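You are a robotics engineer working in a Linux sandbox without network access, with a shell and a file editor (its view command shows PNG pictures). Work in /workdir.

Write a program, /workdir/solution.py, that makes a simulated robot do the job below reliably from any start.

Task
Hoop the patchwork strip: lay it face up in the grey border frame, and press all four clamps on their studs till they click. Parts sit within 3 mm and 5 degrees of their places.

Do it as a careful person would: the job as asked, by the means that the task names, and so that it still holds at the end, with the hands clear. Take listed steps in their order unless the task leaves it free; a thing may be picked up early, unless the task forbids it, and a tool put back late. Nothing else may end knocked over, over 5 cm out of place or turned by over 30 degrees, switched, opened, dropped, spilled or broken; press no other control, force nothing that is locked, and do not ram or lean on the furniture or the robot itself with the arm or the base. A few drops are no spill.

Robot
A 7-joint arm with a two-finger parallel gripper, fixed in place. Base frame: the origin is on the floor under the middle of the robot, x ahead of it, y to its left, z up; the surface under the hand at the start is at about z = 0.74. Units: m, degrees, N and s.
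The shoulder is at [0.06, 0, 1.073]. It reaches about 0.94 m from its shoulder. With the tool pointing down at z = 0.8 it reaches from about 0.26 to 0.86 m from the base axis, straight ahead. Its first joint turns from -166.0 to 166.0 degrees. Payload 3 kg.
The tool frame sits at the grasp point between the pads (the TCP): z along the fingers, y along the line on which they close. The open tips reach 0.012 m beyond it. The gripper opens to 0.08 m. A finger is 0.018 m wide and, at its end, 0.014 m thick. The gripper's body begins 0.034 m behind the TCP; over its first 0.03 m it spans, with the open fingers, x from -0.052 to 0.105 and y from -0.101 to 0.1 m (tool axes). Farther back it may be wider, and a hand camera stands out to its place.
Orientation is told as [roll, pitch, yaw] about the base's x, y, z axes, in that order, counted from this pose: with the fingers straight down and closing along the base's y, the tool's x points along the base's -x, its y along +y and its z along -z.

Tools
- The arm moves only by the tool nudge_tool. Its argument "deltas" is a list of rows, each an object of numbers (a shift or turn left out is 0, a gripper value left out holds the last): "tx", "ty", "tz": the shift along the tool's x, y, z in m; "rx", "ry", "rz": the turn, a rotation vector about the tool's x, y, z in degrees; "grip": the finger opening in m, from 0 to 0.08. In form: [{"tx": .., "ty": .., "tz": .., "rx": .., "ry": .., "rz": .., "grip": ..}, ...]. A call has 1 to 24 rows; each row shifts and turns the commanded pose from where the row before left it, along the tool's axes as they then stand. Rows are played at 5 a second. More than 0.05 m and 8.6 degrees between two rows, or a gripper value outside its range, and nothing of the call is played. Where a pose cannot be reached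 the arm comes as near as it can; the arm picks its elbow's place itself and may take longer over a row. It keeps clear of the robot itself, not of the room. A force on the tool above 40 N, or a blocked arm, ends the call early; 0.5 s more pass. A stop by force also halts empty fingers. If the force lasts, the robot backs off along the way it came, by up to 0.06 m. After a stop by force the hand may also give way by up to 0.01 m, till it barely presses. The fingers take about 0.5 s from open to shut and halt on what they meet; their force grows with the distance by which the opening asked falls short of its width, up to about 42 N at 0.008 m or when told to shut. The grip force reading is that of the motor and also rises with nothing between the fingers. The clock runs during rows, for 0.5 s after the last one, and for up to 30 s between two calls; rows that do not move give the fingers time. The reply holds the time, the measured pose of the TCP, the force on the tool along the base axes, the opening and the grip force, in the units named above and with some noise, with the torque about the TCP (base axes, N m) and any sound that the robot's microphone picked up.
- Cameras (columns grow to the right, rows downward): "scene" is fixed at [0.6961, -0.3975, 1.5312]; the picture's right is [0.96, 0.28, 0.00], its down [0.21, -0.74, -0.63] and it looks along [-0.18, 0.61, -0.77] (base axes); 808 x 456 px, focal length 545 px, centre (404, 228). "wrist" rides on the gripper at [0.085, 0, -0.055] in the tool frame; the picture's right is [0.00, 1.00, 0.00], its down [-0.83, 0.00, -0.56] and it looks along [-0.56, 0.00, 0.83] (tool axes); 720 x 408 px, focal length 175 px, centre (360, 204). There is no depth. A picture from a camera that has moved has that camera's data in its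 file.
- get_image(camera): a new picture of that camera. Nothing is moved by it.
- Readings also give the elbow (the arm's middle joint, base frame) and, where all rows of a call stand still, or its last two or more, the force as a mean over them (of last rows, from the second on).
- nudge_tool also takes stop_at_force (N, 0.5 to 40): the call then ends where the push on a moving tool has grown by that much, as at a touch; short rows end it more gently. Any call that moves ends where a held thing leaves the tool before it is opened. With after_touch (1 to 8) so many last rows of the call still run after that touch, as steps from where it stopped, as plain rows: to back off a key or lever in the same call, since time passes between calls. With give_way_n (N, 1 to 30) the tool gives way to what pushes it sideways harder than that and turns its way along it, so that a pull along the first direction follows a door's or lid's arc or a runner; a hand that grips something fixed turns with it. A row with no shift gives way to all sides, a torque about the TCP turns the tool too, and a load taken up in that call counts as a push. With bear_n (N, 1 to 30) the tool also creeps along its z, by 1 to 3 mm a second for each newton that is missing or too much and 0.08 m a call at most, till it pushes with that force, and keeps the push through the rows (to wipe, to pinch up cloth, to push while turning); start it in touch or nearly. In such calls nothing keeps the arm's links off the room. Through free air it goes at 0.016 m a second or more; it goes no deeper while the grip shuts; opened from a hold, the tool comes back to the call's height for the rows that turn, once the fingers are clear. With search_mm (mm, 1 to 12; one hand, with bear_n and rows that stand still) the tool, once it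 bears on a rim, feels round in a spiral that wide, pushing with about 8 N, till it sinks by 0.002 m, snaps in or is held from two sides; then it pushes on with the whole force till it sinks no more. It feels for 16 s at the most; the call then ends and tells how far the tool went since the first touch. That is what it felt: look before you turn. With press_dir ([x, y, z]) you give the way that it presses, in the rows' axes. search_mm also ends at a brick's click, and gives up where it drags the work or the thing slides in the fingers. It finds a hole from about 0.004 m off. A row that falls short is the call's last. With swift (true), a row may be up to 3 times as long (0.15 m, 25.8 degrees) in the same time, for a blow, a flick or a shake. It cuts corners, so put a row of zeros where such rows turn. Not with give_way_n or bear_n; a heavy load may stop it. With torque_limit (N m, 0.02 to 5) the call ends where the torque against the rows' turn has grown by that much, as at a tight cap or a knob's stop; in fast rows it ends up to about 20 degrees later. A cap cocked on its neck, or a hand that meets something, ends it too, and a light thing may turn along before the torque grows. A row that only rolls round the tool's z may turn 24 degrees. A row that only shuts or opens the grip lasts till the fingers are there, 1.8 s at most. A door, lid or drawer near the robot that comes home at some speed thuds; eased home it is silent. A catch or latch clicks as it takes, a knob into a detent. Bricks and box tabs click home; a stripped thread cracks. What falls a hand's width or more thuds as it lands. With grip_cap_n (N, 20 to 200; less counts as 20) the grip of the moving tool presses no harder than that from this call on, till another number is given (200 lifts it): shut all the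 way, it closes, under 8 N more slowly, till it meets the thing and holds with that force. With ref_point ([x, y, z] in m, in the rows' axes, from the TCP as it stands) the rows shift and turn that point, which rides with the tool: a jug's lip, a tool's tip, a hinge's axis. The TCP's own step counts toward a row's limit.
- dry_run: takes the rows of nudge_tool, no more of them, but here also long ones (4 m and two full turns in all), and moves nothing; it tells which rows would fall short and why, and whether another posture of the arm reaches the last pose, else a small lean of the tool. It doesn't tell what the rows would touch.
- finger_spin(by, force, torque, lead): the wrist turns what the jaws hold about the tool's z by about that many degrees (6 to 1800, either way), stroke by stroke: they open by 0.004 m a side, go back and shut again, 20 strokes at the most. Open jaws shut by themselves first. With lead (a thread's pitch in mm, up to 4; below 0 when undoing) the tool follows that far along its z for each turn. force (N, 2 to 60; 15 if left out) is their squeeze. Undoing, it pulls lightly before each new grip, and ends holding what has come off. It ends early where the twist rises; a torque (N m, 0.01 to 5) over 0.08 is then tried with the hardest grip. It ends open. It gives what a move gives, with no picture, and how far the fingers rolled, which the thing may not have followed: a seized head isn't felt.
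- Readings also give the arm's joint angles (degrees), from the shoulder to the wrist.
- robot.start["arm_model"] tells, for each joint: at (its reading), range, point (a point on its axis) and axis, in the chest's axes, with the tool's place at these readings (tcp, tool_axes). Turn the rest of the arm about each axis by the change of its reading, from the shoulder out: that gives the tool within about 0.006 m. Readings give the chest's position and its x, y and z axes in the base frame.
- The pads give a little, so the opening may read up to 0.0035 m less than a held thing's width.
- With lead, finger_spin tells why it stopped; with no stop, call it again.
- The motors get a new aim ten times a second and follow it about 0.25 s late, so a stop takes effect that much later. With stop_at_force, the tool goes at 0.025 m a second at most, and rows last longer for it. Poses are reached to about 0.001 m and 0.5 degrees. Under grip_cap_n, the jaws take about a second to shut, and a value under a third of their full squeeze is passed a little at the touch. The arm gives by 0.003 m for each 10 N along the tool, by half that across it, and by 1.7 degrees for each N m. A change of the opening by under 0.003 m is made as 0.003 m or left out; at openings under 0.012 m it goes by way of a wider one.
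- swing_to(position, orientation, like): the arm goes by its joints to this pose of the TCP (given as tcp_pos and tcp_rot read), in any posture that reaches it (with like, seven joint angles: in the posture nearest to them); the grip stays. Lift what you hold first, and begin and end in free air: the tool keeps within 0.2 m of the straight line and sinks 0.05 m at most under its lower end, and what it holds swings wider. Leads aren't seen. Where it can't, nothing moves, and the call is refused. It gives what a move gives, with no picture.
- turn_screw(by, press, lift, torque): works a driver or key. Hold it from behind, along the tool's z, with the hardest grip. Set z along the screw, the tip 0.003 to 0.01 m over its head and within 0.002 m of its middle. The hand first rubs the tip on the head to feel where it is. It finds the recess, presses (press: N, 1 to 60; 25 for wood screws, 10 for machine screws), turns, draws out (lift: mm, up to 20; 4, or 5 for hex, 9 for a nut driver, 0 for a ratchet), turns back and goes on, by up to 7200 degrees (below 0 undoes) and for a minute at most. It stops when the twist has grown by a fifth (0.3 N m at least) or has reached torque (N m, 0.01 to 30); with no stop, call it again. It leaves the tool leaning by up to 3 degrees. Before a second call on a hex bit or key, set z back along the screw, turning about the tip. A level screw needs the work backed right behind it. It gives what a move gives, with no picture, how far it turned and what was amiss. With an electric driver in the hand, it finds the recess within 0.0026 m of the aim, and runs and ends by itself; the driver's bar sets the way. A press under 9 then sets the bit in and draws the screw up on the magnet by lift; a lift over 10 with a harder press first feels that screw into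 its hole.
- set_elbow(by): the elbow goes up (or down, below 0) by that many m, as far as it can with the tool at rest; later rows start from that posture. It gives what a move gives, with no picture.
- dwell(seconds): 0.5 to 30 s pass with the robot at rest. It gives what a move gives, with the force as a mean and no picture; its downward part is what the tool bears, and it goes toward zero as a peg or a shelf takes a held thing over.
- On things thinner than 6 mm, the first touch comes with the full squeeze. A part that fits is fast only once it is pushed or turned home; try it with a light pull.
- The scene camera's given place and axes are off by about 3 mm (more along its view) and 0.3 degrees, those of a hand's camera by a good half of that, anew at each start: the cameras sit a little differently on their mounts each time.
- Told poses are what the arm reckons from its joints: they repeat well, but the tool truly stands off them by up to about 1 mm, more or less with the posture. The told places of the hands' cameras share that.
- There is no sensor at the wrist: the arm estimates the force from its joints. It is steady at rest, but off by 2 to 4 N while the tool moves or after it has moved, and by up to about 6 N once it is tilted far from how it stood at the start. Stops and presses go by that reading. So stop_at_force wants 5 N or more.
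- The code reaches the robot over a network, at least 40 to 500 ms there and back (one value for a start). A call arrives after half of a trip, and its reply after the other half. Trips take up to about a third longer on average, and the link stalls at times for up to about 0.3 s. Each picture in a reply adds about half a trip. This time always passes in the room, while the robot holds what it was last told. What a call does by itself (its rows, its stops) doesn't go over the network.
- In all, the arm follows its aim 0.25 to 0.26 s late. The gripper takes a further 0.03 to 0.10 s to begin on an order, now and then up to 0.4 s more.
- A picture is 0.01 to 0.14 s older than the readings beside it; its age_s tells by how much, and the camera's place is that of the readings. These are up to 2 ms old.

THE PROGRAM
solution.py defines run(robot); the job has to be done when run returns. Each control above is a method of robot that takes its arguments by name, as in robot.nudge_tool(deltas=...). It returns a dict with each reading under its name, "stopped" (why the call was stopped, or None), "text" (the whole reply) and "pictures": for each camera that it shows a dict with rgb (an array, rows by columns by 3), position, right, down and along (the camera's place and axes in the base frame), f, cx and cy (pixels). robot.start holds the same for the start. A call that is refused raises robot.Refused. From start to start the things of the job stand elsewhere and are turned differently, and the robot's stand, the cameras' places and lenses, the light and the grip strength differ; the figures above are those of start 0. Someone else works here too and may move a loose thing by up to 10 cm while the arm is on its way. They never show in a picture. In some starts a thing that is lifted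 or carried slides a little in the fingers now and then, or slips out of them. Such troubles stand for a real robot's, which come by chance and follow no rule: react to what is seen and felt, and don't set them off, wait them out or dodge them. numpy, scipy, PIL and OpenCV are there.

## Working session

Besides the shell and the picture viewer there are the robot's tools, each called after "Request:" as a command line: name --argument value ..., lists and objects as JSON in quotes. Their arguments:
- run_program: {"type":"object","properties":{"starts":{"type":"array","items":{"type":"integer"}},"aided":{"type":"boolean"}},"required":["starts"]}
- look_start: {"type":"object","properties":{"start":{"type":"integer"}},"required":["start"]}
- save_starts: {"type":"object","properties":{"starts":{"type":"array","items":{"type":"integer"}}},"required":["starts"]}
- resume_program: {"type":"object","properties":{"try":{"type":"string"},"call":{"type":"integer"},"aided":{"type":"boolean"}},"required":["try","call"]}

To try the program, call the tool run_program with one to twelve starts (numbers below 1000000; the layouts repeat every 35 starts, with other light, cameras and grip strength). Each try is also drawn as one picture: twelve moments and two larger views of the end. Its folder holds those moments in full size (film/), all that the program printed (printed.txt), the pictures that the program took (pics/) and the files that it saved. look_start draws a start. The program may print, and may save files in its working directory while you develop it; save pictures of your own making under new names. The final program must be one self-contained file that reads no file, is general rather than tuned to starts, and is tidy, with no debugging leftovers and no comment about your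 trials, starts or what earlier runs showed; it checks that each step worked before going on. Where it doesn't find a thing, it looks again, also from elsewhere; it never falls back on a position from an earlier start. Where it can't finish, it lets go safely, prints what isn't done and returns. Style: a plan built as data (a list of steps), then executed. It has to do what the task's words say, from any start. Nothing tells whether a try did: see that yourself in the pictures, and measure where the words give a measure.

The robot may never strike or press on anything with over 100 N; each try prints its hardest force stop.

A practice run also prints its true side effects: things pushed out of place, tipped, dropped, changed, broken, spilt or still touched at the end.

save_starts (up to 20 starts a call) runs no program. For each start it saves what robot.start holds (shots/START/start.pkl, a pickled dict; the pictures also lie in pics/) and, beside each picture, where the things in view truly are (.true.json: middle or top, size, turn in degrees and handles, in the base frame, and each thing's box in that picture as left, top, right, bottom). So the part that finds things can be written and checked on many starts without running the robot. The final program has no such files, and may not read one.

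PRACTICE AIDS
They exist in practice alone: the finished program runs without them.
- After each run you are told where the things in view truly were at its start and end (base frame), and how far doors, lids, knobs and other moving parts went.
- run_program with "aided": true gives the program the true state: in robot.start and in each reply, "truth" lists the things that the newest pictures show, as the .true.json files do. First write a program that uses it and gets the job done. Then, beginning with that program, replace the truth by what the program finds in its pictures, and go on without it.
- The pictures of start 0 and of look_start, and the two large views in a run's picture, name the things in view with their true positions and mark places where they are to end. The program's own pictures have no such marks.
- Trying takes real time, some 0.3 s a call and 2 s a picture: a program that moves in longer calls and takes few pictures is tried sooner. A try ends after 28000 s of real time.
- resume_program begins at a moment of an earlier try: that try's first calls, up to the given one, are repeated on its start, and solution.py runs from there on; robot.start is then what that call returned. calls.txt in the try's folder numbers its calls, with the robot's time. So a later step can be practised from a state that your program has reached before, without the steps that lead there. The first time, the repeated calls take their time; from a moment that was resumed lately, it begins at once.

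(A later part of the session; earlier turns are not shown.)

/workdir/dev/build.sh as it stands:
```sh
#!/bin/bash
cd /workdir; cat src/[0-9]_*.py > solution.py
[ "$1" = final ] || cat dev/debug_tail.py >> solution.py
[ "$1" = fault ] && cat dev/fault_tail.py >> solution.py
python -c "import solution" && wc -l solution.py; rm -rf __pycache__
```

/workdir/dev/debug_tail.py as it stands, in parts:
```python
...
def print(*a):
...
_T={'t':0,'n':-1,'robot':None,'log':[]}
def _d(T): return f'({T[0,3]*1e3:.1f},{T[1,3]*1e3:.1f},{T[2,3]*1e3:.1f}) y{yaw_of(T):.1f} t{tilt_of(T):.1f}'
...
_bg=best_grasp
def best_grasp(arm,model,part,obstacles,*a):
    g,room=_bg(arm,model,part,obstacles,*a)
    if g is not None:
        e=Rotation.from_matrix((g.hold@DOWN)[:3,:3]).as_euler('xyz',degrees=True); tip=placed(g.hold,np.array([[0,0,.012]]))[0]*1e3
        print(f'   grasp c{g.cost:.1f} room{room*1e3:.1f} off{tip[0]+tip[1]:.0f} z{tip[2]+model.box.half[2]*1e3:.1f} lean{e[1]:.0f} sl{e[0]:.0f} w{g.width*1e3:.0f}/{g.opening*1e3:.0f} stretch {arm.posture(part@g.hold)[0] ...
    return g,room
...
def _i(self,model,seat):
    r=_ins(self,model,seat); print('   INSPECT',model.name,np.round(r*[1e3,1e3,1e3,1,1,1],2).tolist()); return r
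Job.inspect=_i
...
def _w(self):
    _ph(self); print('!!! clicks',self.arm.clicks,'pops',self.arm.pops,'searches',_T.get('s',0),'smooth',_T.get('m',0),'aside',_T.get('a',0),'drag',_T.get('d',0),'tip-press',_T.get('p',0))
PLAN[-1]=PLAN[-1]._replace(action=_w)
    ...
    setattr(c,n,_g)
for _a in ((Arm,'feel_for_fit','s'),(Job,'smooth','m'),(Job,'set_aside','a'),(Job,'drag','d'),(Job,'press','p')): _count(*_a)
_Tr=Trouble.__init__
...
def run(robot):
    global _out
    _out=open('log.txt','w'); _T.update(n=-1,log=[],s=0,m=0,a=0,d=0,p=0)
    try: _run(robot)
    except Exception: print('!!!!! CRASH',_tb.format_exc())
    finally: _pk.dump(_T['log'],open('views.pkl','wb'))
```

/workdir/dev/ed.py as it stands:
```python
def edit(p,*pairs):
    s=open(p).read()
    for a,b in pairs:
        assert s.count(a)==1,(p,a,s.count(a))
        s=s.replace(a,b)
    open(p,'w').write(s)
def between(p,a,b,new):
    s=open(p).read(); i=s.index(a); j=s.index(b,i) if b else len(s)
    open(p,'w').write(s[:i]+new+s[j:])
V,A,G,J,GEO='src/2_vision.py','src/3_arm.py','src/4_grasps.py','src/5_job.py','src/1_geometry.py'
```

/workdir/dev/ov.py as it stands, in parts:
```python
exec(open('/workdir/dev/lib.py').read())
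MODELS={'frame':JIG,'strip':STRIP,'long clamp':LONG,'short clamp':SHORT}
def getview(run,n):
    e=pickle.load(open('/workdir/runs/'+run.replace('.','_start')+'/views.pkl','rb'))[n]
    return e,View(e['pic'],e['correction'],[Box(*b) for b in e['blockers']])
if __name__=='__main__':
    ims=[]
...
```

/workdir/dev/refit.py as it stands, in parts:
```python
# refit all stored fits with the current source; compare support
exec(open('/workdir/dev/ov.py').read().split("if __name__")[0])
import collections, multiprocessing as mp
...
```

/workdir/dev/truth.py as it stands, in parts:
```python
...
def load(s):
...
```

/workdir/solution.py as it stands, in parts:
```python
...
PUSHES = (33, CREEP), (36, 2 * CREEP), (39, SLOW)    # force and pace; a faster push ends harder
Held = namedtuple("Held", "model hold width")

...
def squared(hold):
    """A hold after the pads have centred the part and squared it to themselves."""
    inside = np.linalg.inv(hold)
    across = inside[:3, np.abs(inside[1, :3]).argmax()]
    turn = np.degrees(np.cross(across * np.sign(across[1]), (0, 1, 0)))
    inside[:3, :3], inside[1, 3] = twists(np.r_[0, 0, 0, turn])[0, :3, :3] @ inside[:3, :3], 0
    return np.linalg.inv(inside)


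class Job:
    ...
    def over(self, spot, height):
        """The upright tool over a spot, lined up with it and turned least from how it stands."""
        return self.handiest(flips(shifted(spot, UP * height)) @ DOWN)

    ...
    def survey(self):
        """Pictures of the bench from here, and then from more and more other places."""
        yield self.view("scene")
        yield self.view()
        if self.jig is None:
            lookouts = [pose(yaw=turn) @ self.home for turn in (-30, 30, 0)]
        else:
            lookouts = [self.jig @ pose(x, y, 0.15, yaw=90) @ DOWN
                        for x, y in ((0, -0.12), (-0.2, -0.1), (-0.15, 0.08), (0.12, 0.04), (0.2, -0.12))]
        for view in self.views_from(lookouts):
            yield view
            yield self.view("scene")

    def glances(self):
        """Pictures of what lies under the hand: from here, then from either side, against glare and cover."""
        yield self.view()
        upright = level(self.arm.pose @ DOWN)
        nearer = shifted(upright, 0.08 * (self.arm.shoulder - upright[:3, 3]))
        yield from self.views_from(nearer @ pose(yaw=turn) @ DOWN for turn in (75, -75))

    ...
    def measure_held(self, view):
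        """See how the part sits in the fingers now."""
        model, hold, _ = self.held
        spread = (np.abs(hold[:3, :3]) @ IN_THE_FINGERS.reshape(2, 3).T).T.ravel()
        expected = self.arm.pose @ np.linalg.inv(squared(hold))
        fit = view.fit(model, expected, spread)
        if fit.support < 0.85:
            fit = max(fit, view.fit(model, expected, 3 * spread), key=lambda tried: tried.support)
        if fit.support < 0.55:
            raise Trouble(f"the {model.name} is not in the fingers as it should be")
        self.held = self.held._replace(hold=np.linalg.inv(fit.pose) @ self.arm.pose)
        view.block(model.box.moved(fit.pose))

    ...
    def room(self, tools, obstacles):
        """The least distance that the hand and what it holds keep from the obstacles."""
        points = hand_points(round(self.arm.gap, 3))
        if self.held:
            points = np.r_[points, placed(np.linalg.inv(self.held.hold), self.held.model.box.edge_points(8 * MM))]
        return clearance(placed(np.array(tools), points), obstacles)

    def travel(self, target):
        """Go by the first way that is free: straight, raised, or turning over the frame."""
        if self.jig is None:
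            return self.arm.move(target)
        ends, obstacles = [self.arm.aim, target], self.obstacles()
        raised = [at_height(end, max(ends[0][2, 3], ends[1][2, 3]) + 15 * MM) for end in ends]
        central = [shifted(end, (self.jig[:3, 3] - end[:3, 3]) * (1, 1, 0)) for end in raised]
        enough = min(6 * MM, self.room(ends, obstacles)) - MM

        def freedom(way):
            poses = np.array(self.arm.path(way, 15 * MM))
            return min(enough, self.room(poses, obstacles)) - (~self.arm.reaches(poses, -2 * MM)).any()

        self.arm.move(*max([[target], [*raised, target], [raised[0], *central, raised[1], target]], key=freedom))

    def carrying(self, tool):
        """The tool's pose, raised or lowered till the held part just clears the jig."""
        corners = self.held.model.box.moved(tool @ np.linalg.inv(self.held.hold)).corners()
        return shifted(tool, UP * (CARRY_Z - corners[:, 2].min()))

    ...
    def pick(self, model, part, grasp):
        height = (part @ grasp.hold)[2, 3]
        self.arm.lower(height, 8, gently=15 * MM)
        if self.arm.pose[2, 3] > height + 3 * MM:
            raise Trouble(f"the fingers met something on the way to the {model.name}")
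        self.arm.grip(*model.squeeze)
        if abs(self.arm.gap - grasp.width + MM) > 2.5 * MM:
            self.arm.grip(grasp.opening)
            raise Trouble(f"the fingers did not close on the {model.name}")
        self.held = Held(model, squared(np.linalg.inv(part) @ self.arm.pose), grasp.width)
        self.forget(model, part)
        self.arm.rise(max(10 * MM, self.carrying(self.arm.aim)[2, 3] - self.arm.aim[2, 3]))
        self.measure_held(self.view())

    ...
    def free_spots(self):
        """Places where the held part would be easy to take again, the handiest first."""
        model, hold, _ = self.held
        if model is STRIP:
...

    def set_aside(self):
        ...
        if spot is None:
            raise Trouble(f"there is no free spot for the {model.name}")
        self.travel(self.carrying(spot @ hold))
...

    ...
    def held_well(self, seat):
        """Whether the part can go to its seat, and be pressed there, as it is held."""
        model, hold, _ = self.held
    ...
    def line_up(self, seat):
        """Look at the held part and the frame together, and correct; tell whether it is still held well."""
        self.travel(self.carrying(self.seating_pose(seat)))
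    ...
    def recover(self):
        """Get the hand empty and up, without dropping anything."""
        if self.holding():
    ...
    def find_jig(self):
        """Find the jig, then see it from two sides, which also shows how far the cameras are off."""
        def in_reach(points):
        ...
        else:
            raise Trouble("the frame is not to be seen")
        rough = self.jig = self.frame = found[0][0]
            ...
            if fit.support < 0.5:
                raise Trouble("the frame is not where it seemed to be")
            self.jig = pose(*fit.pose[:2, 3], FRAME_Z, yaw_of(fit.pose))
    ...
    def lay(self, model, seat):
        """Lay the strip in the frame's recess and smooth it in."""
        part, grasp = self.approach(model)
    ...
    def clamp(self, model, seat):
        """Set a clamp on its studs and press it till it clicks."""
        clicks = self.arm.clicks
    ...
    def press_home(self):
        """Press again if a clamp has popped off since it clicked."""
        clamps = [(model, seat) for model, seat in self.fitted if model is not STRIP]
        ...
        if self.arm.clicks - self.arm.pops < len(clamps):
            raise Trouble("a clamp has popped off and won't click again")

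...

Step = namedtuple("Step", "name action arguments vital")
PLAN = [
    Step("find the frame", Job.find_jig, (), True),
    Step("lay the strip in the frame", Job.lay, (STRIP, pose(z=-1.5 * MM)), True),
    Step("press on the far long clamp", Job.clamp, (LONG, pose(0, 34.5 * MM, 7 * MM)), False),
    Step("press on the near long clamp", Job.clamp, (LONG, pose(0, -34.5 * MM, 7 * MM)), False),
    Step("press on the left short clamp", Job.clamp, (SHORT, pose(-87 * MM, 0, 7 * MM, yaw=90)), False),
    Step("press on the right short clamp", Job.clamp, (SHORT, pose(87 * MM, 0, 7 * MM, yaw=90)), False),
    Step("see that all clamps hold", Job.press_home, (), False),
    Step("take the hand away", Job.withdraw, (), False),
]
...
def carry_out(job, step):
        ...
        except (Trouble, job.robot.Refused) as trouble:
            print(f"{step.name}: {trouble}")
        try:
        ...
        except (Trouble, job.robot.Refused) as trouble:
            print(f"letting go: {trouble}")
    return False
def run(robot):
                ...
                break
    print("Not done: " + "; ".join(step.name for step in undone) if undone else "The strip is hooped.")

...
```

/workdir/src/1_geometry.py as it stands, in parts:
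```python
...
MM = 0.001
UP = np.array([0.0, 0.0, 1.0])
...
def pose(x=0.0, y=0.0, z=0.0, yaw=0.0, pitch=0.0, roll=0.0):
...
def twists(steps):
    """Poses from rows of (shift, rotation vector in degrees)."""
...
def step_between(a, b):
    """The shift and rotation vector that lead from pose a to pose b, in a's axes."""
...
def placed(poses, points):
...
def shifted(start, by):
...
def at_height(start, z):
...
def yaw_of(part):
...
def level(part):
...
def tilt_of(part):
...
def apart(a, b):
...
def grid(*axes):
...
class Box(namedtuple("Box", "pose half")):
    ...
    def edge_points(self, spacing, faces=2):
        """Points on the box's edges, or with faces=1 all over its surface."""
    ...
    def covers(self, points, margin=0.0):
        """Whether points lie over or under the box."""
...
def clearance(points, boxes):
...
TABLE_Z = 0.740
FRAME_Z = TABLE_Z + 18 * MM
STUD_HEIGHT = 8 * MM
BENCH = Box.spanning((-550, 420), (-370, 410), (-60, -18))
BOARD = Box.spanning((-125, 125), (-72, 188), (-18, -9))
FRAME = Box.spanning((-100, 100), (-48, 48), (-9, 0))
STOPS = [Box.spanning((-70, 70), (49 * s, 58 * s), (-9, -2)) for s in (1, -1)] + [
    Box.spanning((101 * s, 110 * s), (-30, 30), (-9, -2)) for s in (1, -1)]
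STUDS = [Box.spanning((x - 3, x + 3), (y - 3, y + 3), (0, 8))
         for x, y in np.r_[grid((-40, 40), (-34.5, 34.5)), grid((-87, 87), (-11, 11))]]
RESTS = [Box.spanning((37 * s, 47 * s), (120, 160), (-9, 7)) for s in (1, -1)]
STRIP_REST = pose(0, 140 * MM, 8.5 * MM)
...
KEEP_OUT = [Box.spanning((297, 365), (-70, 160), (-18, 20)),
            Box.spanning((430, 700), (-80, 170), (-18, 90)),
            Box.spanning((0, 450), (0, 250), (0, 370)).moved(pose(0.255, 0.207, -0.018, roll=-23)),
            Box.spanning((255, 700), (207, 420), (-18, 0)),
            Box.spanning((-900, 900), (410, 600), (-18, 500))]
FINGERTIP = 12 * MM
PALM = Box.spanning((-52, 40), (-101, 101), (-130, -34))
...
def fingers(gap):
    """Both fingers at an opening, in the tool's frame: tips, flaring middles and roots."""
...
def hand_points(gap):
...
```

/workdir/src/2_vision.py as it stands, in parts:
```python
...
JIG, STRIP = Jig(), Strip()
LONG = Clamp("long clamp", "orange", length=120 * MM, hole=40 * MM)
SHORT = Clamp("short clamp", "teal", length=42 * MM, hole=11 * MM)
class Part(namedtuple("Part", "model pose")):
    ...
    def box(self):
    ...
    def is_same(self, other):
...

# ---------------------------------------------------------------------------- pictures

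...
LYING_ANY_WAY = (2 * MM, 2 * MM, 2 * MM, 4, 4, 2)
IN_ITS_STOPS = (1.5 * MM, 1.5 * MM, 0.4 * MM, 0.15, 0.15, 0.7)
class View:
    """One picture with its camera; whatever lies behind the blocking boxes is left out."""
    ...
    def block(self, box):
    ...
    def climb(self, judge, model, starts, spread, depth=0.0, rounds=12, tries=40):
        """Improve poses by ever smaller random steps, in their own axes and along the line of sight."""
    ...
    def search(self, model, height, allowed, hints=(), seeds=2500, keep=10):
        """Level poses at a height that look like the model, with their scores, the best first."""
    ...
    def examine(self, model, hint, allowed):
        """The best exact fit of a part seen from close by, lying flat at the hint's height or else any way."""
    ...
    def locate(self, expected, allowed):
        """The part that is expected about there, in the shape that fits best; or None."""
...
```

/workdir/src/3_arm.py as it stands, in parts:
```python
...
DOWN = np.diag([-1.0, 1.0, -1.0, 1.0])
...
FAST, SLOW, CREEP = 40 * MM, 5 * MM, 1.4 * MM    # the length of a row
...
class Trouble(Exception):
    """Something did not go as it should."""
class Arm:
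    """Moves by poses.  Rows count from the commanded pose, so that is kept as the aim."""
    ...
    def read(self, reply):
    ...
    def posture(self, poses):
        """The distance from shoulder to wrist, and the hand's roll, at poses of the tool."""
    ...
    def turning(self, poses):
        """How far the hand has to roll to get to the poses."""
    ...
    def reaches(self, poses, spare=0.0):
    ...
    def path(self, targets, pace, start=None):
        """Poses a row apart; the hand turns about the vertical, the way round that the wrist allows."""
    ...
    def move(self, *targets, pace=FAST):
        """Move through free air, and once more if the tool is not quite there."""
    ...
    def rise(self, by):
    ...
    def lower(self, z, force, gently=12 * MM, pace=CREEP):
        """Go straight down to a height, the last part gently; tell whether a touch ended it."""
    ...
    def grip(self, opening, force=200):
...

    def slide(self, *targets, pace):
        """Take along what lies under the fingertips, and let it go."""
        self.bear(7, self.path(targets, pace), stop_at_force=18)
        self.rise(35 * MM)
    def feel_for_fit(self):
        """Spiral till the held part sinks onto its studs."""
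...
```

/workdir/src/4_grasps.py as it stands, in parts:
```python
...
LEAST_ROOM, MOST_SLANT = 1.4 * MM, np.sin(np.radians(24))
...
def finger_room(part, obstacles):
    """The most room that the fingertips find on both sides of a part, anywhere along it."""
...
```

```bash
cd /workdir; cat > src/5_job.py <<'EOF'


# ---------------------------------------------------------------------------- the job

HOVER = 55 * MM                                   # the hand looks from that far over a grasp
CARRY_Z = FRAME_Z + 20 * MM                       # the underside of a carried part
IN_THE_FINGERS = np.array([5 * MM, 0.6 * MM, 2.5 * MM, 0.7, 4, 0.7])    # along the tool's axes
# How far a part may be from its seat, as shifts and turns, and still count as being there.
ON_THE_FRAME = np.array([30 * MM, 58 * MM, 16 * MM, 35, 10, 12])
IN_THE_RECESS = np.array([1.5 * MM, 1.5 * MM, 0.9 * MM, 0.7, 0.7, 2])
ON_THE_STUDS = np.array([2.5 * MM, 2.5 * MM, 3 * MM, 5, 4, 4])
PUSHES = (33, CREEP), (36, 2 * CREEP), (39, SLOW)    # force and pace; a faster push ends harder
Held = namedtuple("Held", "model hold width")


def flips(part):
    return np.array([part, part @ pose(yaw=180)])


def squared(hold):
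    """A hold after the pads have centred the part and squared it to themselves."""
    inside = np.linalg.inv(hold)
    across = inside[:3, np.abs(inside[1, :3]).argmax()]
    turn = np.degrees(np.cross(across * np.sign(across[1]), (0, 1, 0)))
    inside[:3, :3], inside[1, 3] = twists(np.r_[0, 0, 0, turn])[0, :3, :3] @ inside[:3, :3], 0
    return np.linalg.inv(inside)


class Job:
    def __init__(self, robot):
        self.robot, self.arm = robot, Arm(robot)
        self.home = self.arm.pose
        self.jig = self.frame = self.held = None
        self.wrist_error, self.scene_error = np.zeros(3), np.zeros(3)
        self.loose, self.fitted = [], []

    # ---- what stands where

    def obstacles(self, but=None):
        return ([box.moved(self.jig) for box in [BENCH, BOARD, FRAME, *STOPS, *STUDS, *RESTS, *KEEP_OUT]]
                + [part.box for part in self.fitted + self.loose if part is not but])

    def on_bench(self, points):
        points = placed(np.linalg.inv(self.jig), points)
        return BENCH.covers(points) & ~np.any([box.covers(points) for box in KEEP_OUT], axis=0)

    def missing(self, kind):
        return kind.count - sum(part.kind is kind for part in self.fitted)

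    def note(self, sightings, guesses=()):
        """Keep the newest places of the loose parts; guesses only fill the gaps."""
        kept = []
        for part in [*sightings, *self.loose, *guesses]:
            known = sum(other.kind is part.kind for other in kept)
            if known < self.missing(part.kind) and not any(other.is_same(part) for other in kept):
                kept.append(part)
        self.loose = kept

    def forget(self, part):
        self.loose = [other for other in self.loose if not part.is_same(other)]

    def lies_near(self, part, seat, within):
        steps = np.array([step_between(self.frame @ seat, turned) for turned in flips(part.pose)])
        return part.model is part.kind and (np.abs(steps) < within).all(1).any()

    def count_as_fitted(self, part):
        self.forget(part)
        self.fitted.append(part)

    # ---- looking

    def view(self, camera="wrist", picture=None):
        picture = picture or self.arm.picture(camera)
        hand = [box.moved(self.arm.pose) for box in [*fingers(self.arm.gap), PALM]]
        error = self.scene_error if camera == "scene" else self.arm.pose[:3, :3] @ self.wrist_error
        return View(picture, error, hand + [part.box for part in self.fitted if part.kind is not STRIP])

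    def over(self, spot, height):
        """The upright tool over a spot, lined up with it and turned least from how it stands."""
        return self.handiest(flips(shifted(spot, UP * height)) @ DOWN)

    def handiest(self, tools):
        return tools[np.argmin(self.arm.turning(tools) + 1000 * ~self.arm.reaches(tools))]

    def views_from(self, tools):
        for tool in tools:
            if self.arm.reaches(tool) and (self.jig is None or self.room([tool], self.obstacles()) > 5 * MM):
                self.travel(tool)
                yield self.view()

    def survey(self):
        """Pictures of the bench from here, and then from more and more other places."""
        yield self.view("scene")
        yield self.view()
        if self.jig is None:
            lookouts = [pose(yaw=turn) @ self.home for turn in (-30, 30, 0)]
        else:
            lookouts = [self.jig @ pose(x, y, 0.15, yaw=90) @ DOWN
                        for x, y in ((0, -0.12), (-0.2, -0.1), (-0.15, 0.08), (0.12, 0.04), (0.2, -0.12))]
        for view in self.views_from(lookouts):
            yield view
            yield self.view("scene")

    def glances(self):
        """Pictures of what lies under the hand: from here, then from either side, against glare and cover."""
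        yield self.view()
        upright = level(self.arm.pose @ DOWN)
        nearer = shifted(upright, 0.08 * (self.arm.shoulder - upright[:3, 3]))
        yield from self.views_from(nearer @ pose(yaw=turn) @ DOWN for turn in (75, -75))

    def take_stock(self, view):
        """Note the loose parts in a picture; gives those that it shows beyond doubt."""
        sure, guesses = [], []
        for kind in filter(self.missing, (STRIP, LONG, SHORT)):
            height = (self.jig @ STRIP_REST)[2, 3] if kind is STRIP else TABLE_Z + kind.box.half[2]
            found = view.search(kind, height, self.on_bench)
            sure += [Part(kind, at) for at, score in found if score > kind.threshold + 0.1]
            guesses += [Part(kind, at) for at, score in found if score > kind.threshold]
        self.note(sure, guesses)
        return sure

    def recall(self, kind):
        """The nearest loose part of a kind, where it was last seen."""
        if all(part.kind is not kind for part in self.loose):
            for view in self.survey():
                if any(part.kind is kind for part in self.take_stock(view)):
                    break
        parts = [part for part in self.loose if part.kind is kind]
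        if not parts:
            raise Trouble(f"no {kind.name} is to be seen")
        return min(parts, key=lambda part: apart(part.pose, self.frame))

    def measure(self, expected):
        """The part that should lie about there, with its exact place from the hand camera."""
        def around(radius, points):
            return self.on_bench(points) & (np.linalg.norm(points[:, :2] - expected.pose[:2, 3], axis=1) < radius)

        self.forget(expected)
        for view in self.glances():
            self.take_stock(view)
            for radius in expected.model.box.half[0] + np.array([0.02, 0.14]):
                part = view.locate(expected, functools.partial(around, radius))
                if part:
                    self.note([part])
                    return part
        raise Trouble(f"the {expected.kind.name} is not where it was")

    def measure_frame(self, view):
        fit = view.fit(JIG, self.jig, IN_ITS_STOPS)
        if fit.support > 0.45:
            self.frame = level(fit.pose)

    def measure_held(self, view):
        """See how the part sits in the fingers now."""
        model, hold, _ = self.held
        spread = (np.abs(hold[:3, :3]) @ IN_THE_FINGERS.reshape(2, 3).T).T.ravel()
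        expected = self.arm.pose @ np.linalg.inv(squared(hold))
        fit = view.fit(model, expected, spread)
        if fit.support < 0.85:
            fit = max(fit, view.fit(model, expected, 3 * spread), key=lambda tried: tried.support)
        if fit.support < 0.55:
            raise Trouble(f"the {model.name} is not in the fingers as it should be")
        self.held = self.held._replace(hold=np.linalg.inv(fit.pose) @ self.arm.pose)
        view.block(model.box.moved(fit.pose))

    def inspect(self, kind, seat):
        """Look at a part that should be on its seat; gives it where it is."""
        expected = Part(kind, self.frame @ seat)
        self.travel(self.over(expected.pose, 0.065))
        view = self.view()
        fit = view.fit(kind, expected.pose, LYING_ANY_WAY)
        if fit.support < 0.55:
            return self.measure(expected)
        part = Part(kind, fit.pose)
        if kind is not STRIP:
            view.block(part.box)
        self.measure_frame(view)
        self.note([part])
        return part

    # ---- moving about

    def room(self, tools, obstacles):
        """The least distance that the hand and what it holds keep from the obstacles."""
        points = hand_points(round(self.arm.gap, 3))
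        if self.held:
            points = np.r_[points, placed(np.linalg.inv(self.held.hold), self.held.model.box.edge_points(8 * MM))]
        return clearance(placed(np.array(tools), points), obstacles)

    def travel(self, target):
        """Go by the first way that is free: straight, raised, or turning over the frame."""
        if self.jig is None:
            return self.arm.move(target)
        ends, obstacles = [self.arm.aim, target], self.obstacles()
        raised = [at_height(end, max(ends[0][2, 3], ends[1][2, 3]) + 15 * MM) for end in ends]
        central = [shifted(end, (self.jig[:3, 3] - end[:3, 3]) * (1, 1, 0)) for end in raised]
        enough = min(6 * MM, self.room(ends, obstacles)) - MM

        def freedom(way):
            poses = np.array(self.arm.path(way, 15 * MM))
            return min(enough, self.room(poses, obstacles)) - (~self.arm.reaches(poses, -2 * MM)).any()

        self.arm.move(*max([[target], [*raised, target], [raised[0], *central, raised[1], target]], key=freedom))

    def carrying(self, tool):
        """The tool's pose, raised or lowered till the held part just clears the jig."""
        corners = self.held.model.box.moved(tool @ np.linalg.inv(self.held.hold)).corners()
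        return shifted(tool, UP * (CARRY_Z - corners[:, 2].min()))

    # ---- working with the shut fingertips

    def fingertip_pose(self, part):
        """A pose with the fingertips on a part's top: upright on its middle, or leaning to reach it."""
        half, normal = part.model.box.half, part.pose[:3, 2]
        # On a slope the fingertips touch with their uphill edge.
        top = shifted(part.pose, half[2] * normal + 9 * MM * normal * (1, 1, 0) / max(0.1, np.hypot(*normal[:2])))
        tools = [self.over(level(top), FINGERTIP)]
        for lean, along, turn in grid((0, 15, 30, 38), (0, 0.7, -0.7), (0, 180)):
            spot = (top @ pose(along * half[0]))[:3, 3]
            outward = np.angle(complex(*(spot - self.arm.shoulder)[:2]), deg=True)
            tools.append(pose(*spot, outward) @ pose(z=9 * MM * np.sin(np.radians(lean)), pitch=-lean)
                         @ pose(z=FINGERTIP, yaw=turn) @ DOWN)
        obstacles = self.obstacles(but=part)
        for tool in tools:
            if self.arm.reaches(tool) and clearance(placed(shifted(tool, 3 * MM * UP), hand_points(0)), obstacles) > 0:
                return tool
        self.forget(part)
        raise Trouble(f"the {part.model.name} is out of reach")

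    def touch(self, part):
        tool = self.fingertip_pose(part)
        self.arm.grip(0, 20)
        self.travel(shifted(tool, 20 * MM * UP))
        if not self.arm.lower(tool[2, 3] - 8 * MM, 5, gently=15 * MM):
            raise Trouble(f"the fingertips missed the {part.model.name}")

    def press(self, part, push):
        self.touch(part)
        self.arm.press(*push)
        self.arm.rise(25 * MM)

    def smooth(self, part, seat):
        """Slide the strip to its place and work it round till it drops in."""
        self.touch(part)
        target = min(flips(self.frame @ seat), key=lambda turned: np.abs(step_between(turned, part.pose)[5]))
        hold = np.linalg.inv(level(part.pose)) @ self.arm.aim
        strokes = [pose(x * MM, y * MM, yaw=turn) for x, y, turn in (
            (0, 0, 0), (1.2, 1.2, 0.5), (1.2, -1.2, -0.5), (-1.2, -1.2, 0.5), (-1.2, 1.2, -0.5), (0, 0, 0))]
        self.arm.slide(*[at_height(target @ stroke @ hold, self.arm.aim[2, 3]) for stroke in strokes])

    def drag(self, part):
        """Draw a part by its top to where it lies flat, has more room and is nearer; gives it there."""
        self.touch(part)
        self.forget(part)
        floor = part.box.corners()[:, 2].min()
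        obstacles = [box for box in self.obstacles() if box.corners()[:, 2].max() > floor + 3 * MM]
        outline = part.box.edge_points(5 * MM) + 2 * MM * UP
        flat = at_height(level(part.pose), floor + part.model.box.half[2])

        def gain(way):
            rooms = [clearance(outline + share * way, obstacles) for share in (0, 0.1, 0.3, 0.6, 1)]
            tools = np.array([shifted(self.arm.aim, share * way + 3 * MM * UP) for share in (0.5, 1)])
            free = min(rooms) > min(rooms[0], 3 * MM) - MM and self.room(tools, obstacles) > 0
            there = Part(part.model, shifted(flat, way))
            return (min(clearance(there.box.edge_points(5 * MM), obstacles), 0.025)
                    + min(finger_room(there, obstacles), 0.01)
                    - max(self.arm.posture(there.pose @ DOWN)[0], 0.68) + (free and self.arm.reaches(tools).all()))

        ways = [pose(yaw=turn)[:3, 0] * length for length, turn in grid((0.03, 0.045, 0.06), range(0, 360, 15))]
        way = max(ways, key=gain)
        self.arm.slide(shifted(self.arm.aim, way))
        moved = Part(part.model, shifted(flat, way))
        self.note([moved])
        return moved

    def topple(self, part):
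        """Tip over a clamp that lies on its side, by a stroke sideways and upward."""
        _, half_width, half_height = part.model.box.half
        beside = level(part.pose) @ pose(y=-half_width - 18 * MM)
        self.arm.grip(0, 20)
        self.travel(self.over(beside, FINGERTIP + 25 * MM))
        self.arm.move(shifted(self.arm.aim, -24 * MM * UP), pace=SLOW)
        self.arm.move(shifted(self.arm.aim, beside[:3, :3] @ (0, 24 * MM, 13 * MM)), pace=2 * CREEP)
        self.arm.rise(25 * MM)
        self.forget(part)
        self.note([Part(part.kind, part.pose @ pose(0, half_width + half_height, half_width - half_height))])

    # ---- taking and putting down

    def approach(self, kind, seat, within):
        """Hover over a loose part till the fingers can take it; gives it, and a grasp unless it is at its seat."""
        part, seen_from = self.recall(kind), None
        for _ in range(12):
            grasp, room = best_grasp(self.arm, part, self.obstacles())
            hover = shifted(part.pose @ grasp.hold if grasp else self.fingertip_pose(part), UP * HOVER)
            self.travel(hover)
            if grasp and abs(self.arm.gap - grasp.opening) > MM:
                self.arm.grip(grasp.opening)
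            if seen_from is None or apart(seen_from, hover) > 0.03:
                part, seen_from = self.measure(part), hover
                if self.lies_near(part, seat, within):
                    return part, None
            elif room < LEAST_ROOM:
                part, seen_from = self.drag(part), None
            else:
                return part, grasp
        raise Trouble(f"the fingers can't get at the {kind.name}")

    def pick(self, part, grasp):
        model, height = part.model, (part.pose @ grasp.hold)[2, 3]
        self.arm.lower(height, 8, gently=15 * MM)
        if self.arm.pose[2, 3] > height + 3 * MM:
            raise Trouble(f"the fingers met something on the way to the {model.name}")
        self.arm.grip(model.handling.opening, model.handling.force)
        if abs(self.arm.gap - grasp.width + MM) > 2.5 * MM:
            self.arm.grip(grasp.opening)
            raise Trouble(f"the fingers did not close on the {model.name}")
        self.held = Held(model, squared(np.linalg.inv(part.pose) @ self.arm.pose), grasp.width)
        self.forget(part)
        self.arm.rise(max(10 * MM, self.carrying(self.arm.aim)[2, 3] - self.arm.aim[2, 3]))
        self.measure_held(self.view())

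    def release(self):
        self.arm.grip(self.held.width + 8 * MM)
        self.held = None
        self.arm.rise(45 * MM)

    def free_spots(self):
        """Places where the held part would be easy to take again, the handiest first."""
        model, hold, _ = self.held
        if model is STRIP:
            spots = flips(self.jig @ STRIP_REST)
        else:
            spots = [at_height(self.jig @ pose(x, y, 0, yaw), TABLE_Z + model.box.half[2]) for x, y, yaw
                     in grid(np.linspace(-0.28, 0.24, 14), np.linspace(-0.24, 0.16, 11), range(0, 360, 45))]
        obstacles = self.obstacles()
        for spot in sorted(spots, key=lambda spot: apart(spot, self.arm.pose) + apart(spot, self.frame)
                           + self.arm.turning(spot @ hold) * MM):
            tool = spot @ hold
            roomy = model is STRIP or (
                self.arm.reaches(tool, 0.04) and self.arm.reaches(flips(spot) @ DOWN, 0.04).any()
                and clearance(model.box.moved(spot).edge_points(0.01), obstacles[1:]) > 0.042)
            if roomy and self.arm.reaches(tool) and self.room([shifted(tool, 10 * MM * UP)], obstacles) > LEAST_ROOM:
                yield spot

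    def set_aside(self):
        """Put the held part down on a free spot, lying flat."""
        model, hold, _ = self.held
        part = Part(model, next(self.free_spots(), None))
        if part.pose is None:
            raise Trouble(f"there is no free spot for the {model.name}")
        self.travel(self.carrying(part.pose @ hold))
        self.arm.lower((part.pose @ hold)[2, 3] - 3 * MM, 6)
        self.note([part])
        self.release()
        if model is not part.kind:
            self.topple(part)

    def seating_pose(self, seat):
        return self.handiest(flips(self.frame @ seat) @ self.held.hold)

    def held_well(self, seat):
        """Whether the part can go to its seat, and be pressed there, as it is held."""
        model, hold, _ = self.held
        tips = placed(hold, FINGERTIP * UP[None])[0]
        return (model is model.shapes[0] and self.arm.reaches(self.seating_pose(seat))
                and tilt_of(hold) < 13 and abs(hold[2, 1]) < 0.035
                and np.linalg.norm(tips[:2]) < model.handling.off_centre
                and tips[2] > model.handling.tip_heights[0] - model.box.half[2] - 2 * MM)

    def bring(self, kind, seat, within):
        """Hold a part exactly over its seat, taking it anew if it sits badly; gives one that lies there already."""
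        for _ in range(4):
            part, grasp = self.approach(kind, seat, within)
            if grasp is None:
                return part
            self.pick(part, grasp)
            if self.held_well(seat) and self.line_up(seat):
                return None
            self.set_aside()
        raise Trouble(f"the {kind.name} won't sit well in the fingers")

    def line_up(self, seat):
        """Look at the held part and the frame together, and correct; tell whether it is still held well."""
        self.travel(self.carrying(self.seating_pose(seat)))
        view = self.view()
        self.measure_held(view)
        self.measure_frame(view)
        if not self.held_well(seat):
            return False
        self.arm.move(shifted(self.seating_pose(seat), UP * (self.held.model.handling.descent + 4 * MM)), pace=SLOW)
        return True

    def set_on_studs(self, seat):
        for again in (True, True, False):
            home, clicks = self.seating_pose(seat)[2, 3], self.arm.clicks
            # A firm first push lets the studs' chamfers draw the clamp in.
            self.arm.lower(home - 12 * MM, 16, gently=30 * MM)
            if self.arm.pose[2, 3] > home + STUD_HEIGHT / 2:
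                self.arm.feel_for_fit()
            if self.arm.pose[2, 3] < home + STUD_HEIGHT / 2:
                if self.arm.clicks == clicks:
                    self.arm.press(*PUSHES[0])
                return self.release()
            self.arm.rise(10 * MM)
            if not (again and self.line_up(seat)):
                raise Trouble(f"the {self.held.model.name} did not find its studs")

    def holding(self):
        return self.held is not None and abs(self.arm.gap - self.held.width) < 2 * MM

    def recover(self):
        """Get the hand empty and up, without dropping anything."""
        if self.holding():
            with contextlib.suppress(Trouble):
                self.arm.rise(max(0, self.carrying(self.arm.aim)[2, 3] - self.arm.aim[2, 3]))
                return self.set_aside()
        if self.held:
            if self.holding():
                self.arm.lower(self.arm.aim[2, 3] - 0.06, 6, gently=0.03)
            below = at_height(level(self.arm.pose @ np.linalg.inv(self.held.hold)), FRAME_Z)
            self.note([Part(self.held.model, below)])
            self.release()
        elif self.arm.pose[2, 3] < FRAME_Z + 0.05:
            self.arm.rise(0.04)

    # ---- the steps

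    def find_jig(self):
        """Find the jig, then see it from two sides, which also shows how far the cameras are off."""
        def in_reach(points):
            return np.abs(np.linalg.norm(points[:, :2], axis=1) - 0.67) < 0.38

        self.jig = None
        first = [self.view(camera, picture) for camera, picture in sorted(self.robot.start["pictures"].items())]
        for view in itertools.chain(first, self.survey()):
            strips = view.search(STRIP, FRAME_Z + STRIP_REST[2, 3], in_reach)[:1]
            hints = [turned @ np.linalg.inv(STRIP_REST) for strip, _ in strips for turned in flips(strip)]
            found = view.search(JIG, FRAME_Z, in_reach, hints, seeds=8000)
            if found and found[0][1] > JIG.threshold:
                break
        else:
            raise Trouble("the frame is not to be seen")
        rough = self.jig = self.frame = found[0][0]
        self.take_stock(view)
        equations, places, headings = [], [], []
        for turn in (90, 0):
            self.travel(self.over(self.jig @ pose(yaw=turn), 0.08))
            close = self.view()
            start = close.climb(close.likeness, JIG, [self.jig] * 4, (0.01, 0.01, 0, 0, 0, 2))[0][0]
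            fit = close.fit(JIG, start, (3 * MM, 3 * MM, 3 * MM, 0.3, 0.3, 1.5))
            if fit.support < 0.5:
                raise Trouble("the frame is not where it seemed to be")
            self.jig = pose(*fit.pose[:2, 3], FRAME_Z, yaw_of(fit.pose))
            equations.append(np.c_[np.eye(3, 2), -self.arm.pose[:3, :3]])
            places.append(fit.pose[:3, 3] - FRAME_Z * UP)
            headings.append(np.exp(1j * np.radians(yaw_of(fit.pose))))
        solution = np.linalg.lstsq(np.vstack(equations), np.concatenate(places), rcond=None)[0]
        self.jig = self.frame = pose(*solution[:2], FRAME_Z, np.angle(sum(headings), deg=True))
        self.wrist_error = solution[2:]
        correction = self.jig[:3, 3] - rough[:3, 3]
        self.loose = [Part(model, shifted(at, correction)) for model, at in self.loose]
        if view is first[0]:
            self.scene_error = correction

    def lay(self, kind, seat):
        """Lay the strip in the frame's recess and smooth it in."""
        part = self.bring(kind, seat, ON_THE_FRAME)
        if self.held:
            self.arm.lower(self.seating_pose(seat)[2, 3] - MM, 5)
            self.release()
            part = self.inspect(kind, seat)
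        for again in (True, True, True, False):
            if self.lies_near(part, seat, IN_THE_RECESS):
                return self.count_as_fitted(part)
            if not (again and self.lies_near(part, seat, ON_THE_FRAME)):
                raise Trouble("the strip is not down in the frame")
            self.smooth(part, seat)
            part = self.inspect(kind, seat)

    def clamp(self, kind, seat):
        """Set a clamp on its studs and press it till it clicks."""
        clicks = self.arm.clicks
        self.bring(kind, seat, ON_THE_STUDS)
        if self.held:
            self.set_on_studs(seat)
        for push in (*PUSHES, None):
            part = self.inspect(kind, seat)
            if not self.lies_near(part, seat, ON_THE_STUDS):
                raise Trouble(f"the {kind.name} is not on its studs")
            if self.arm.clicks > clicks:
                return self.count_as_fitted(Part(kind, self.frame @ seat))
            if push:
                self.press(part, push)
        raise Trouble(f"the {kind.name} did not click")

    def press_home(self):
        """Press again if a clamp has popped off since it clicked."""
        clamps = [part for part in self.fitted if part.kind is not STRIP]
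        for part in clamps:
            if self.arm.clicks - self.arm.pops < len(clamps):
                self.press(part, PUSHES[1])
        if self.arm.clicks - self.arm.pops < len(clamps):
            raise Trouble("a clamp has popped off and won't click again")

    def withdraw(self):
        self.arm.rise(0.1)


Step = namedtuple("Step", "name action arguments vital")
PLAN = [
    Step("find the frame", Job.find_jig, (), True),
    Step("lay the strip in the frame", Job.lay, (STRIP, pose(z=-1.5 * MM)), True),
    Step("press on the far long clamp", Job.clamp, (LONG, pose(0, 34.5 * MM, 7 * MM)), False),
    Step("press on the near long clamp", Job.clamp, (LONG, pose(0, -34.5 * MM, 7 * MM)), False),
    Step("press on the left short clamp", Job.clamp, (SHORT, pose(-87 * MM, 0, 7 * MM, yaw=90)), False),
    Step("press on the right short clamp", Job.clamp, (SHORT, pose(87 * MM, 0, 7 * MM, yaw=90)), False),
    Step("see that all clamps hold", Job.press_home, (), False),
    Step("take the hand away", Job.withdraw, (), False),
]
ATTEMPTS = 6


def carry_out(job, step):
    for _ in range(ATTEMPTS):
        try:
            step.action(job, *step.arguments)
            return True
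        except (Trouble, job.robot.Refused) as trouble:
            print(f"{step.name}: {trouble}")
        try:
            job.recover()
        except (Trouble, job.robot.Refused) as trouble:
            print(f"letting go: {trouble}")
    return False


def run(robot):
    job, undone = Job(robot), []
    for index, step in enumerate(PLAN):
        if not carry_out(job, step):
            undone += PLAN[index:-1] if step.vital else [step]
            if step.vital:
                break
    print("Not done: " + "; ".join(step.name for step in undone) if undone else "The strip is hooped.")
EOF
cat > /tmp/e2.py <<'EOF'
exec(open('dev/ed.py').read())
edit(A,("def slide(self, *targets, pace):","def slide(self, *targets):"),("self.path(targets, pace), stop_at_force=18","self.path(targets, 2 * CREEP), stop_at_force=18"))
edit('dev/debug_tail.py',("""def best_grasp(arm,model,part,obstacles,*a):
    g,room=_bg(arm,model,part,obstacles,*a)
""","""def best_grasp(arm,part,obstacles):
    g,room=_bg(arm,part,obstacles); model,part=part
"""),("""print('   INSPECT',model.name,np.round(r*[1e3,1e3,1e3,1,1,1],2).tolist()); return r""",
"""q=min((step_between(self.frame@seat,t) for t in flips(r.pose)),key=lambda s:abs(s[5])); print('   INSPECT',r.model.name,np.round(q*[1e3,1e3,1e3,1,1,1],2).tolist()); return r
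_me=Job.measure
def _m(self,e):
    r=_me(self,e); print('   MEASURED',r.model.name,_d(np.linalg.inv(self.jig)@r.pose)); return r
Job.measure=_m"""),("(Job,'press','p')","(Job,'press','p'),(Job,'topple','o')"),("'tip-press',_T.get('p',0))","'tip-press',_T.get('p',0),'topple',_T.get('o',0))"),("d=0,p=0)","d=0,p=0,o=0)"))
edit('dev/ov.py',("'short clamp':SHORT}","'short clamp':SHORT,'long clamp on its side':LONG.shapes[1],'short clamp on its side':SHORT.shapes[1]}"))
EOF
python /tmp/e2.py; dev/build.sh
cat > dev/t8.py <<'EOF'
# both shapes on stored 'measure' views
exec(open('/workdir/dev/ov.py').read().split("if __name__")[0])
from multiprocessing import Pool
def job(a):
    run,n=a; e,v=getview(run,n)
    fs=[f for f in e['fits'] if 'clamp' in f[0]]
    if not fs: return None
    f=max(fs,key=lambda f:f[4]); kind=MODELS[f[0]].shapes[0]; T=f[3]
    ok=lambda p: np.linalg.norm(p[:,:2]-T[:2,3],axis=1)<kind.box.half[0]+0.02
    r=[v.examine(m,at_height(level(T),T[2,3]+m.box.half[2]-kind.box.half[2]),ok) for m in kind.shapes]
    return run,n,kind.name,round(T[2,3],3),round(f[4],2),[round(x.support,2) for x in r],[None if x.pose is None else (round(x.pose[2,3],3),round(tilt_of(x.pose))) for x in r]
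if __name__=='__main__':
    todo=[]
    for pre in sys.argv[1:]:
        for d in sorted(glob.glob('/workdir/runs/'+pre+'*')):
            L=pickle.load(open(d+'/views.pkl','rb'))
            todo+=[(d.split('/')[-1].replace('_start','.'),i) for i,e in enumerate(L) if 'measure' in e['who'] and 'held' not in e['who']]
    for r in Pool(4).imap(job,todo):
        if r and (r[5][0]<0.9 or r[5][1]>0.8 or len(todo)<30): print(r)
    print(len(todo))
EOF
nproc; time python dev/t8.py 015_start62
```

```text
1326 solution.py
2
('015.62', 19, 'long clamp', np.float64(0.721), np.float64(0.65), [np.float64(0.0), np.float64(0.9)], [(np.float64(0.72), 0), (np.float64(0.766), 5)])
('015.62', 20, 'long clamp', np.float64(0.723), np.float64(0.7), [np.float64(0.0), np.float64(0.97)], [(np.float64(0.723), 0), (np.float64(0.769), 11)])
('015.62', 21, 'long clamp', np.float64(0.747), np.float64(0.64), [np.float64(0.4), np.float64(0.59)], [(np.float64(0.746), 0), (np.float64(0.751), 0)])
('015.62', 22, 'long clamp', np.float64(0.735), np.float64(0.73), [np.float64(0.0), np.float64(0.96)], [(np.float64(0.735), 0), (np.float64(0.763), 10)])
('015.62', 23, 'long clamp', np.float64(0.746), np.float64(0.63), [np.float64(0.57), np.float64(0.97)], [(np.float64(0.746), 0), (np.float64(0.752), 26)])
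('015.62', 24, 'long clamp', np.float64(0.741), np.float64(0.76), [np.float64(0.48), np.float64(0.69)], [(np.float64(0.762), 17), (np.float64(0.757), 8)])
('015.62', 25, 'long clamp', np.float64(0.745), np.float64(0.8), [np.float64(0.51), np.float64(0.91)], [(np.float64(0.745), 0), (np.float64(0.764), 10)])
('015.62', 26, 'long clamp', np.float64(0.715), np.float64(0.7), [np.float64(0.53), np.float64(0.97)], [(np.float64(0.763), 24), (np.float64(0.754), 24)])
('015.62', 27, 'long clamp', np.float64(0.746), np.float64(0.87), [np.float64(0.73), np.float64(0.5)], [(np.float64(0.753), 13), (np.float64(0.75), 0)])
('015.62', 28, 'long clamp', np.float64(0.735), np.float64(0.74), [np.float64(0.0), np.float64(0.83)], [(np.float64(0.734), 0), (np.float64(0.759), 9)])
('015.62', 29, 'long clamp', np.float64(0.778), np.float64(0.82), [np.float64(0.5), np.float64(0.97)], [(np.float64(0.767), 27), (np.float64(0.751), 23)])
('015.62', 30, 'long clamp', np.float64(0.744), np.float64(0.75), [np.float64(0.55), np.float64(0.9)], [(np.float64(0.767), 18), (np.float64(0.766), 4)])
('015.62', 31, 'long clamp', np.float64(0.747), np.float64(0.8), [np.float64(0.54), np.float64(0.77)], [(np.float64(0.747), 0), (np.float64(0.766), 1)])
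('015.62', 32, 'long clamp', np.float64(0.716), np.float64(0.65), [np.float64(0.0), np.float64(1.0)], [(np.float64(0.716), 0), (np.float64(0.77), 2)])
('015.62', 33, 'long clamp', np.float64(0.741), np.float64(0.76), [np.float64(0.0), np.float64(0.98)], [(np.float64(0.741), 0), (np.float64(0.765), 11)])
('015.62', 34, 'long clamp', np.float64(0.748), np.float64(0.78), [np.float64(0.59), np.float64(0.72)], [(np.float64(0.748), 0), (np.float64(0.755), 3)])
('015.62', 37, 'short clamp', np.float64(0.759), np.float64(0.86), [np.float64(0.92), np.float64(0.82)], [(np.float64(0.759), 0), (np.float64(0.772), 5)])
('015.62', 38, 'short clamp', np.float64(0.759), np.float64(0.96), [np.float64(0.96), np.float64(0.81)], [(np.float64(0.76), 0), (np.float64(0.773), 5)])
('015.62', 39, 'short clamp', np.float64(0.76), np.float64(0.93), [np.float64(0.93), np.float32(0.82)], [(np.float64(0.76), 0), (np.float64(0.772), 10)])
('015.62', 40, 'short clamp', np.float64(0.76), np.float64(0.91), [np.float64(0.99), np.float32(0.81)], [(np.float64(0.761), 0), (np.float64(0.776), 9)])
('015.62', 41, 'short clamp', np.float64(0.761), np.float64(0.96), [np.float64(0.98), np.float32(0.81)], [(np.float64(0.761), 0), (np.float64(0.768), 8)])
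('015.62', 42, 'short clamp', np.float64(0.761), np.float64(0.97), [np.float64(0.99), np.float64(0.82)], [(np.float64(0.761), 0), (np.float64(0.775), 9)])
('015.62', 43, 'short clamp', np.float64(0.762), np.float64(1.0), [np.float64(1.0), np.float64(0.82)], [(np.float64(0.762), 0), (np.float64(0.773), 9)])
('015.62', 44, 'short clamp', np.float64(0.762), np.float64(1.0), [np.float64(1.0), np.float64(0.83)], [(np.float64(0.762), 0), (np.float64(0.776), 7)])
('015.62', 45, 'short clamp', np.float64(0.762), np.float64(1.0), [np.float64(1.0), np.float64(0.83)], [(np.float64(0.763), 0), (np.float64(0.777), 7)])
('015.62', 46, 'short clamp', np.float64(0.763), np.float64(0.99), [np.float64(0.99), np.float64(0.82)], [(np.float64(0.763), 0), (np.float64(0.771), 7)])
('015.62', 47, 'short clamp', np.float64(0.763), np.float64(0.98), [np.float64(0.98), np.float64(0.81)], [(np.float64(0.763), 0), (np.float64(0.773), 8)])
36
real	0m35.247s
user	1m8.843s
sys	0m0.589s
```

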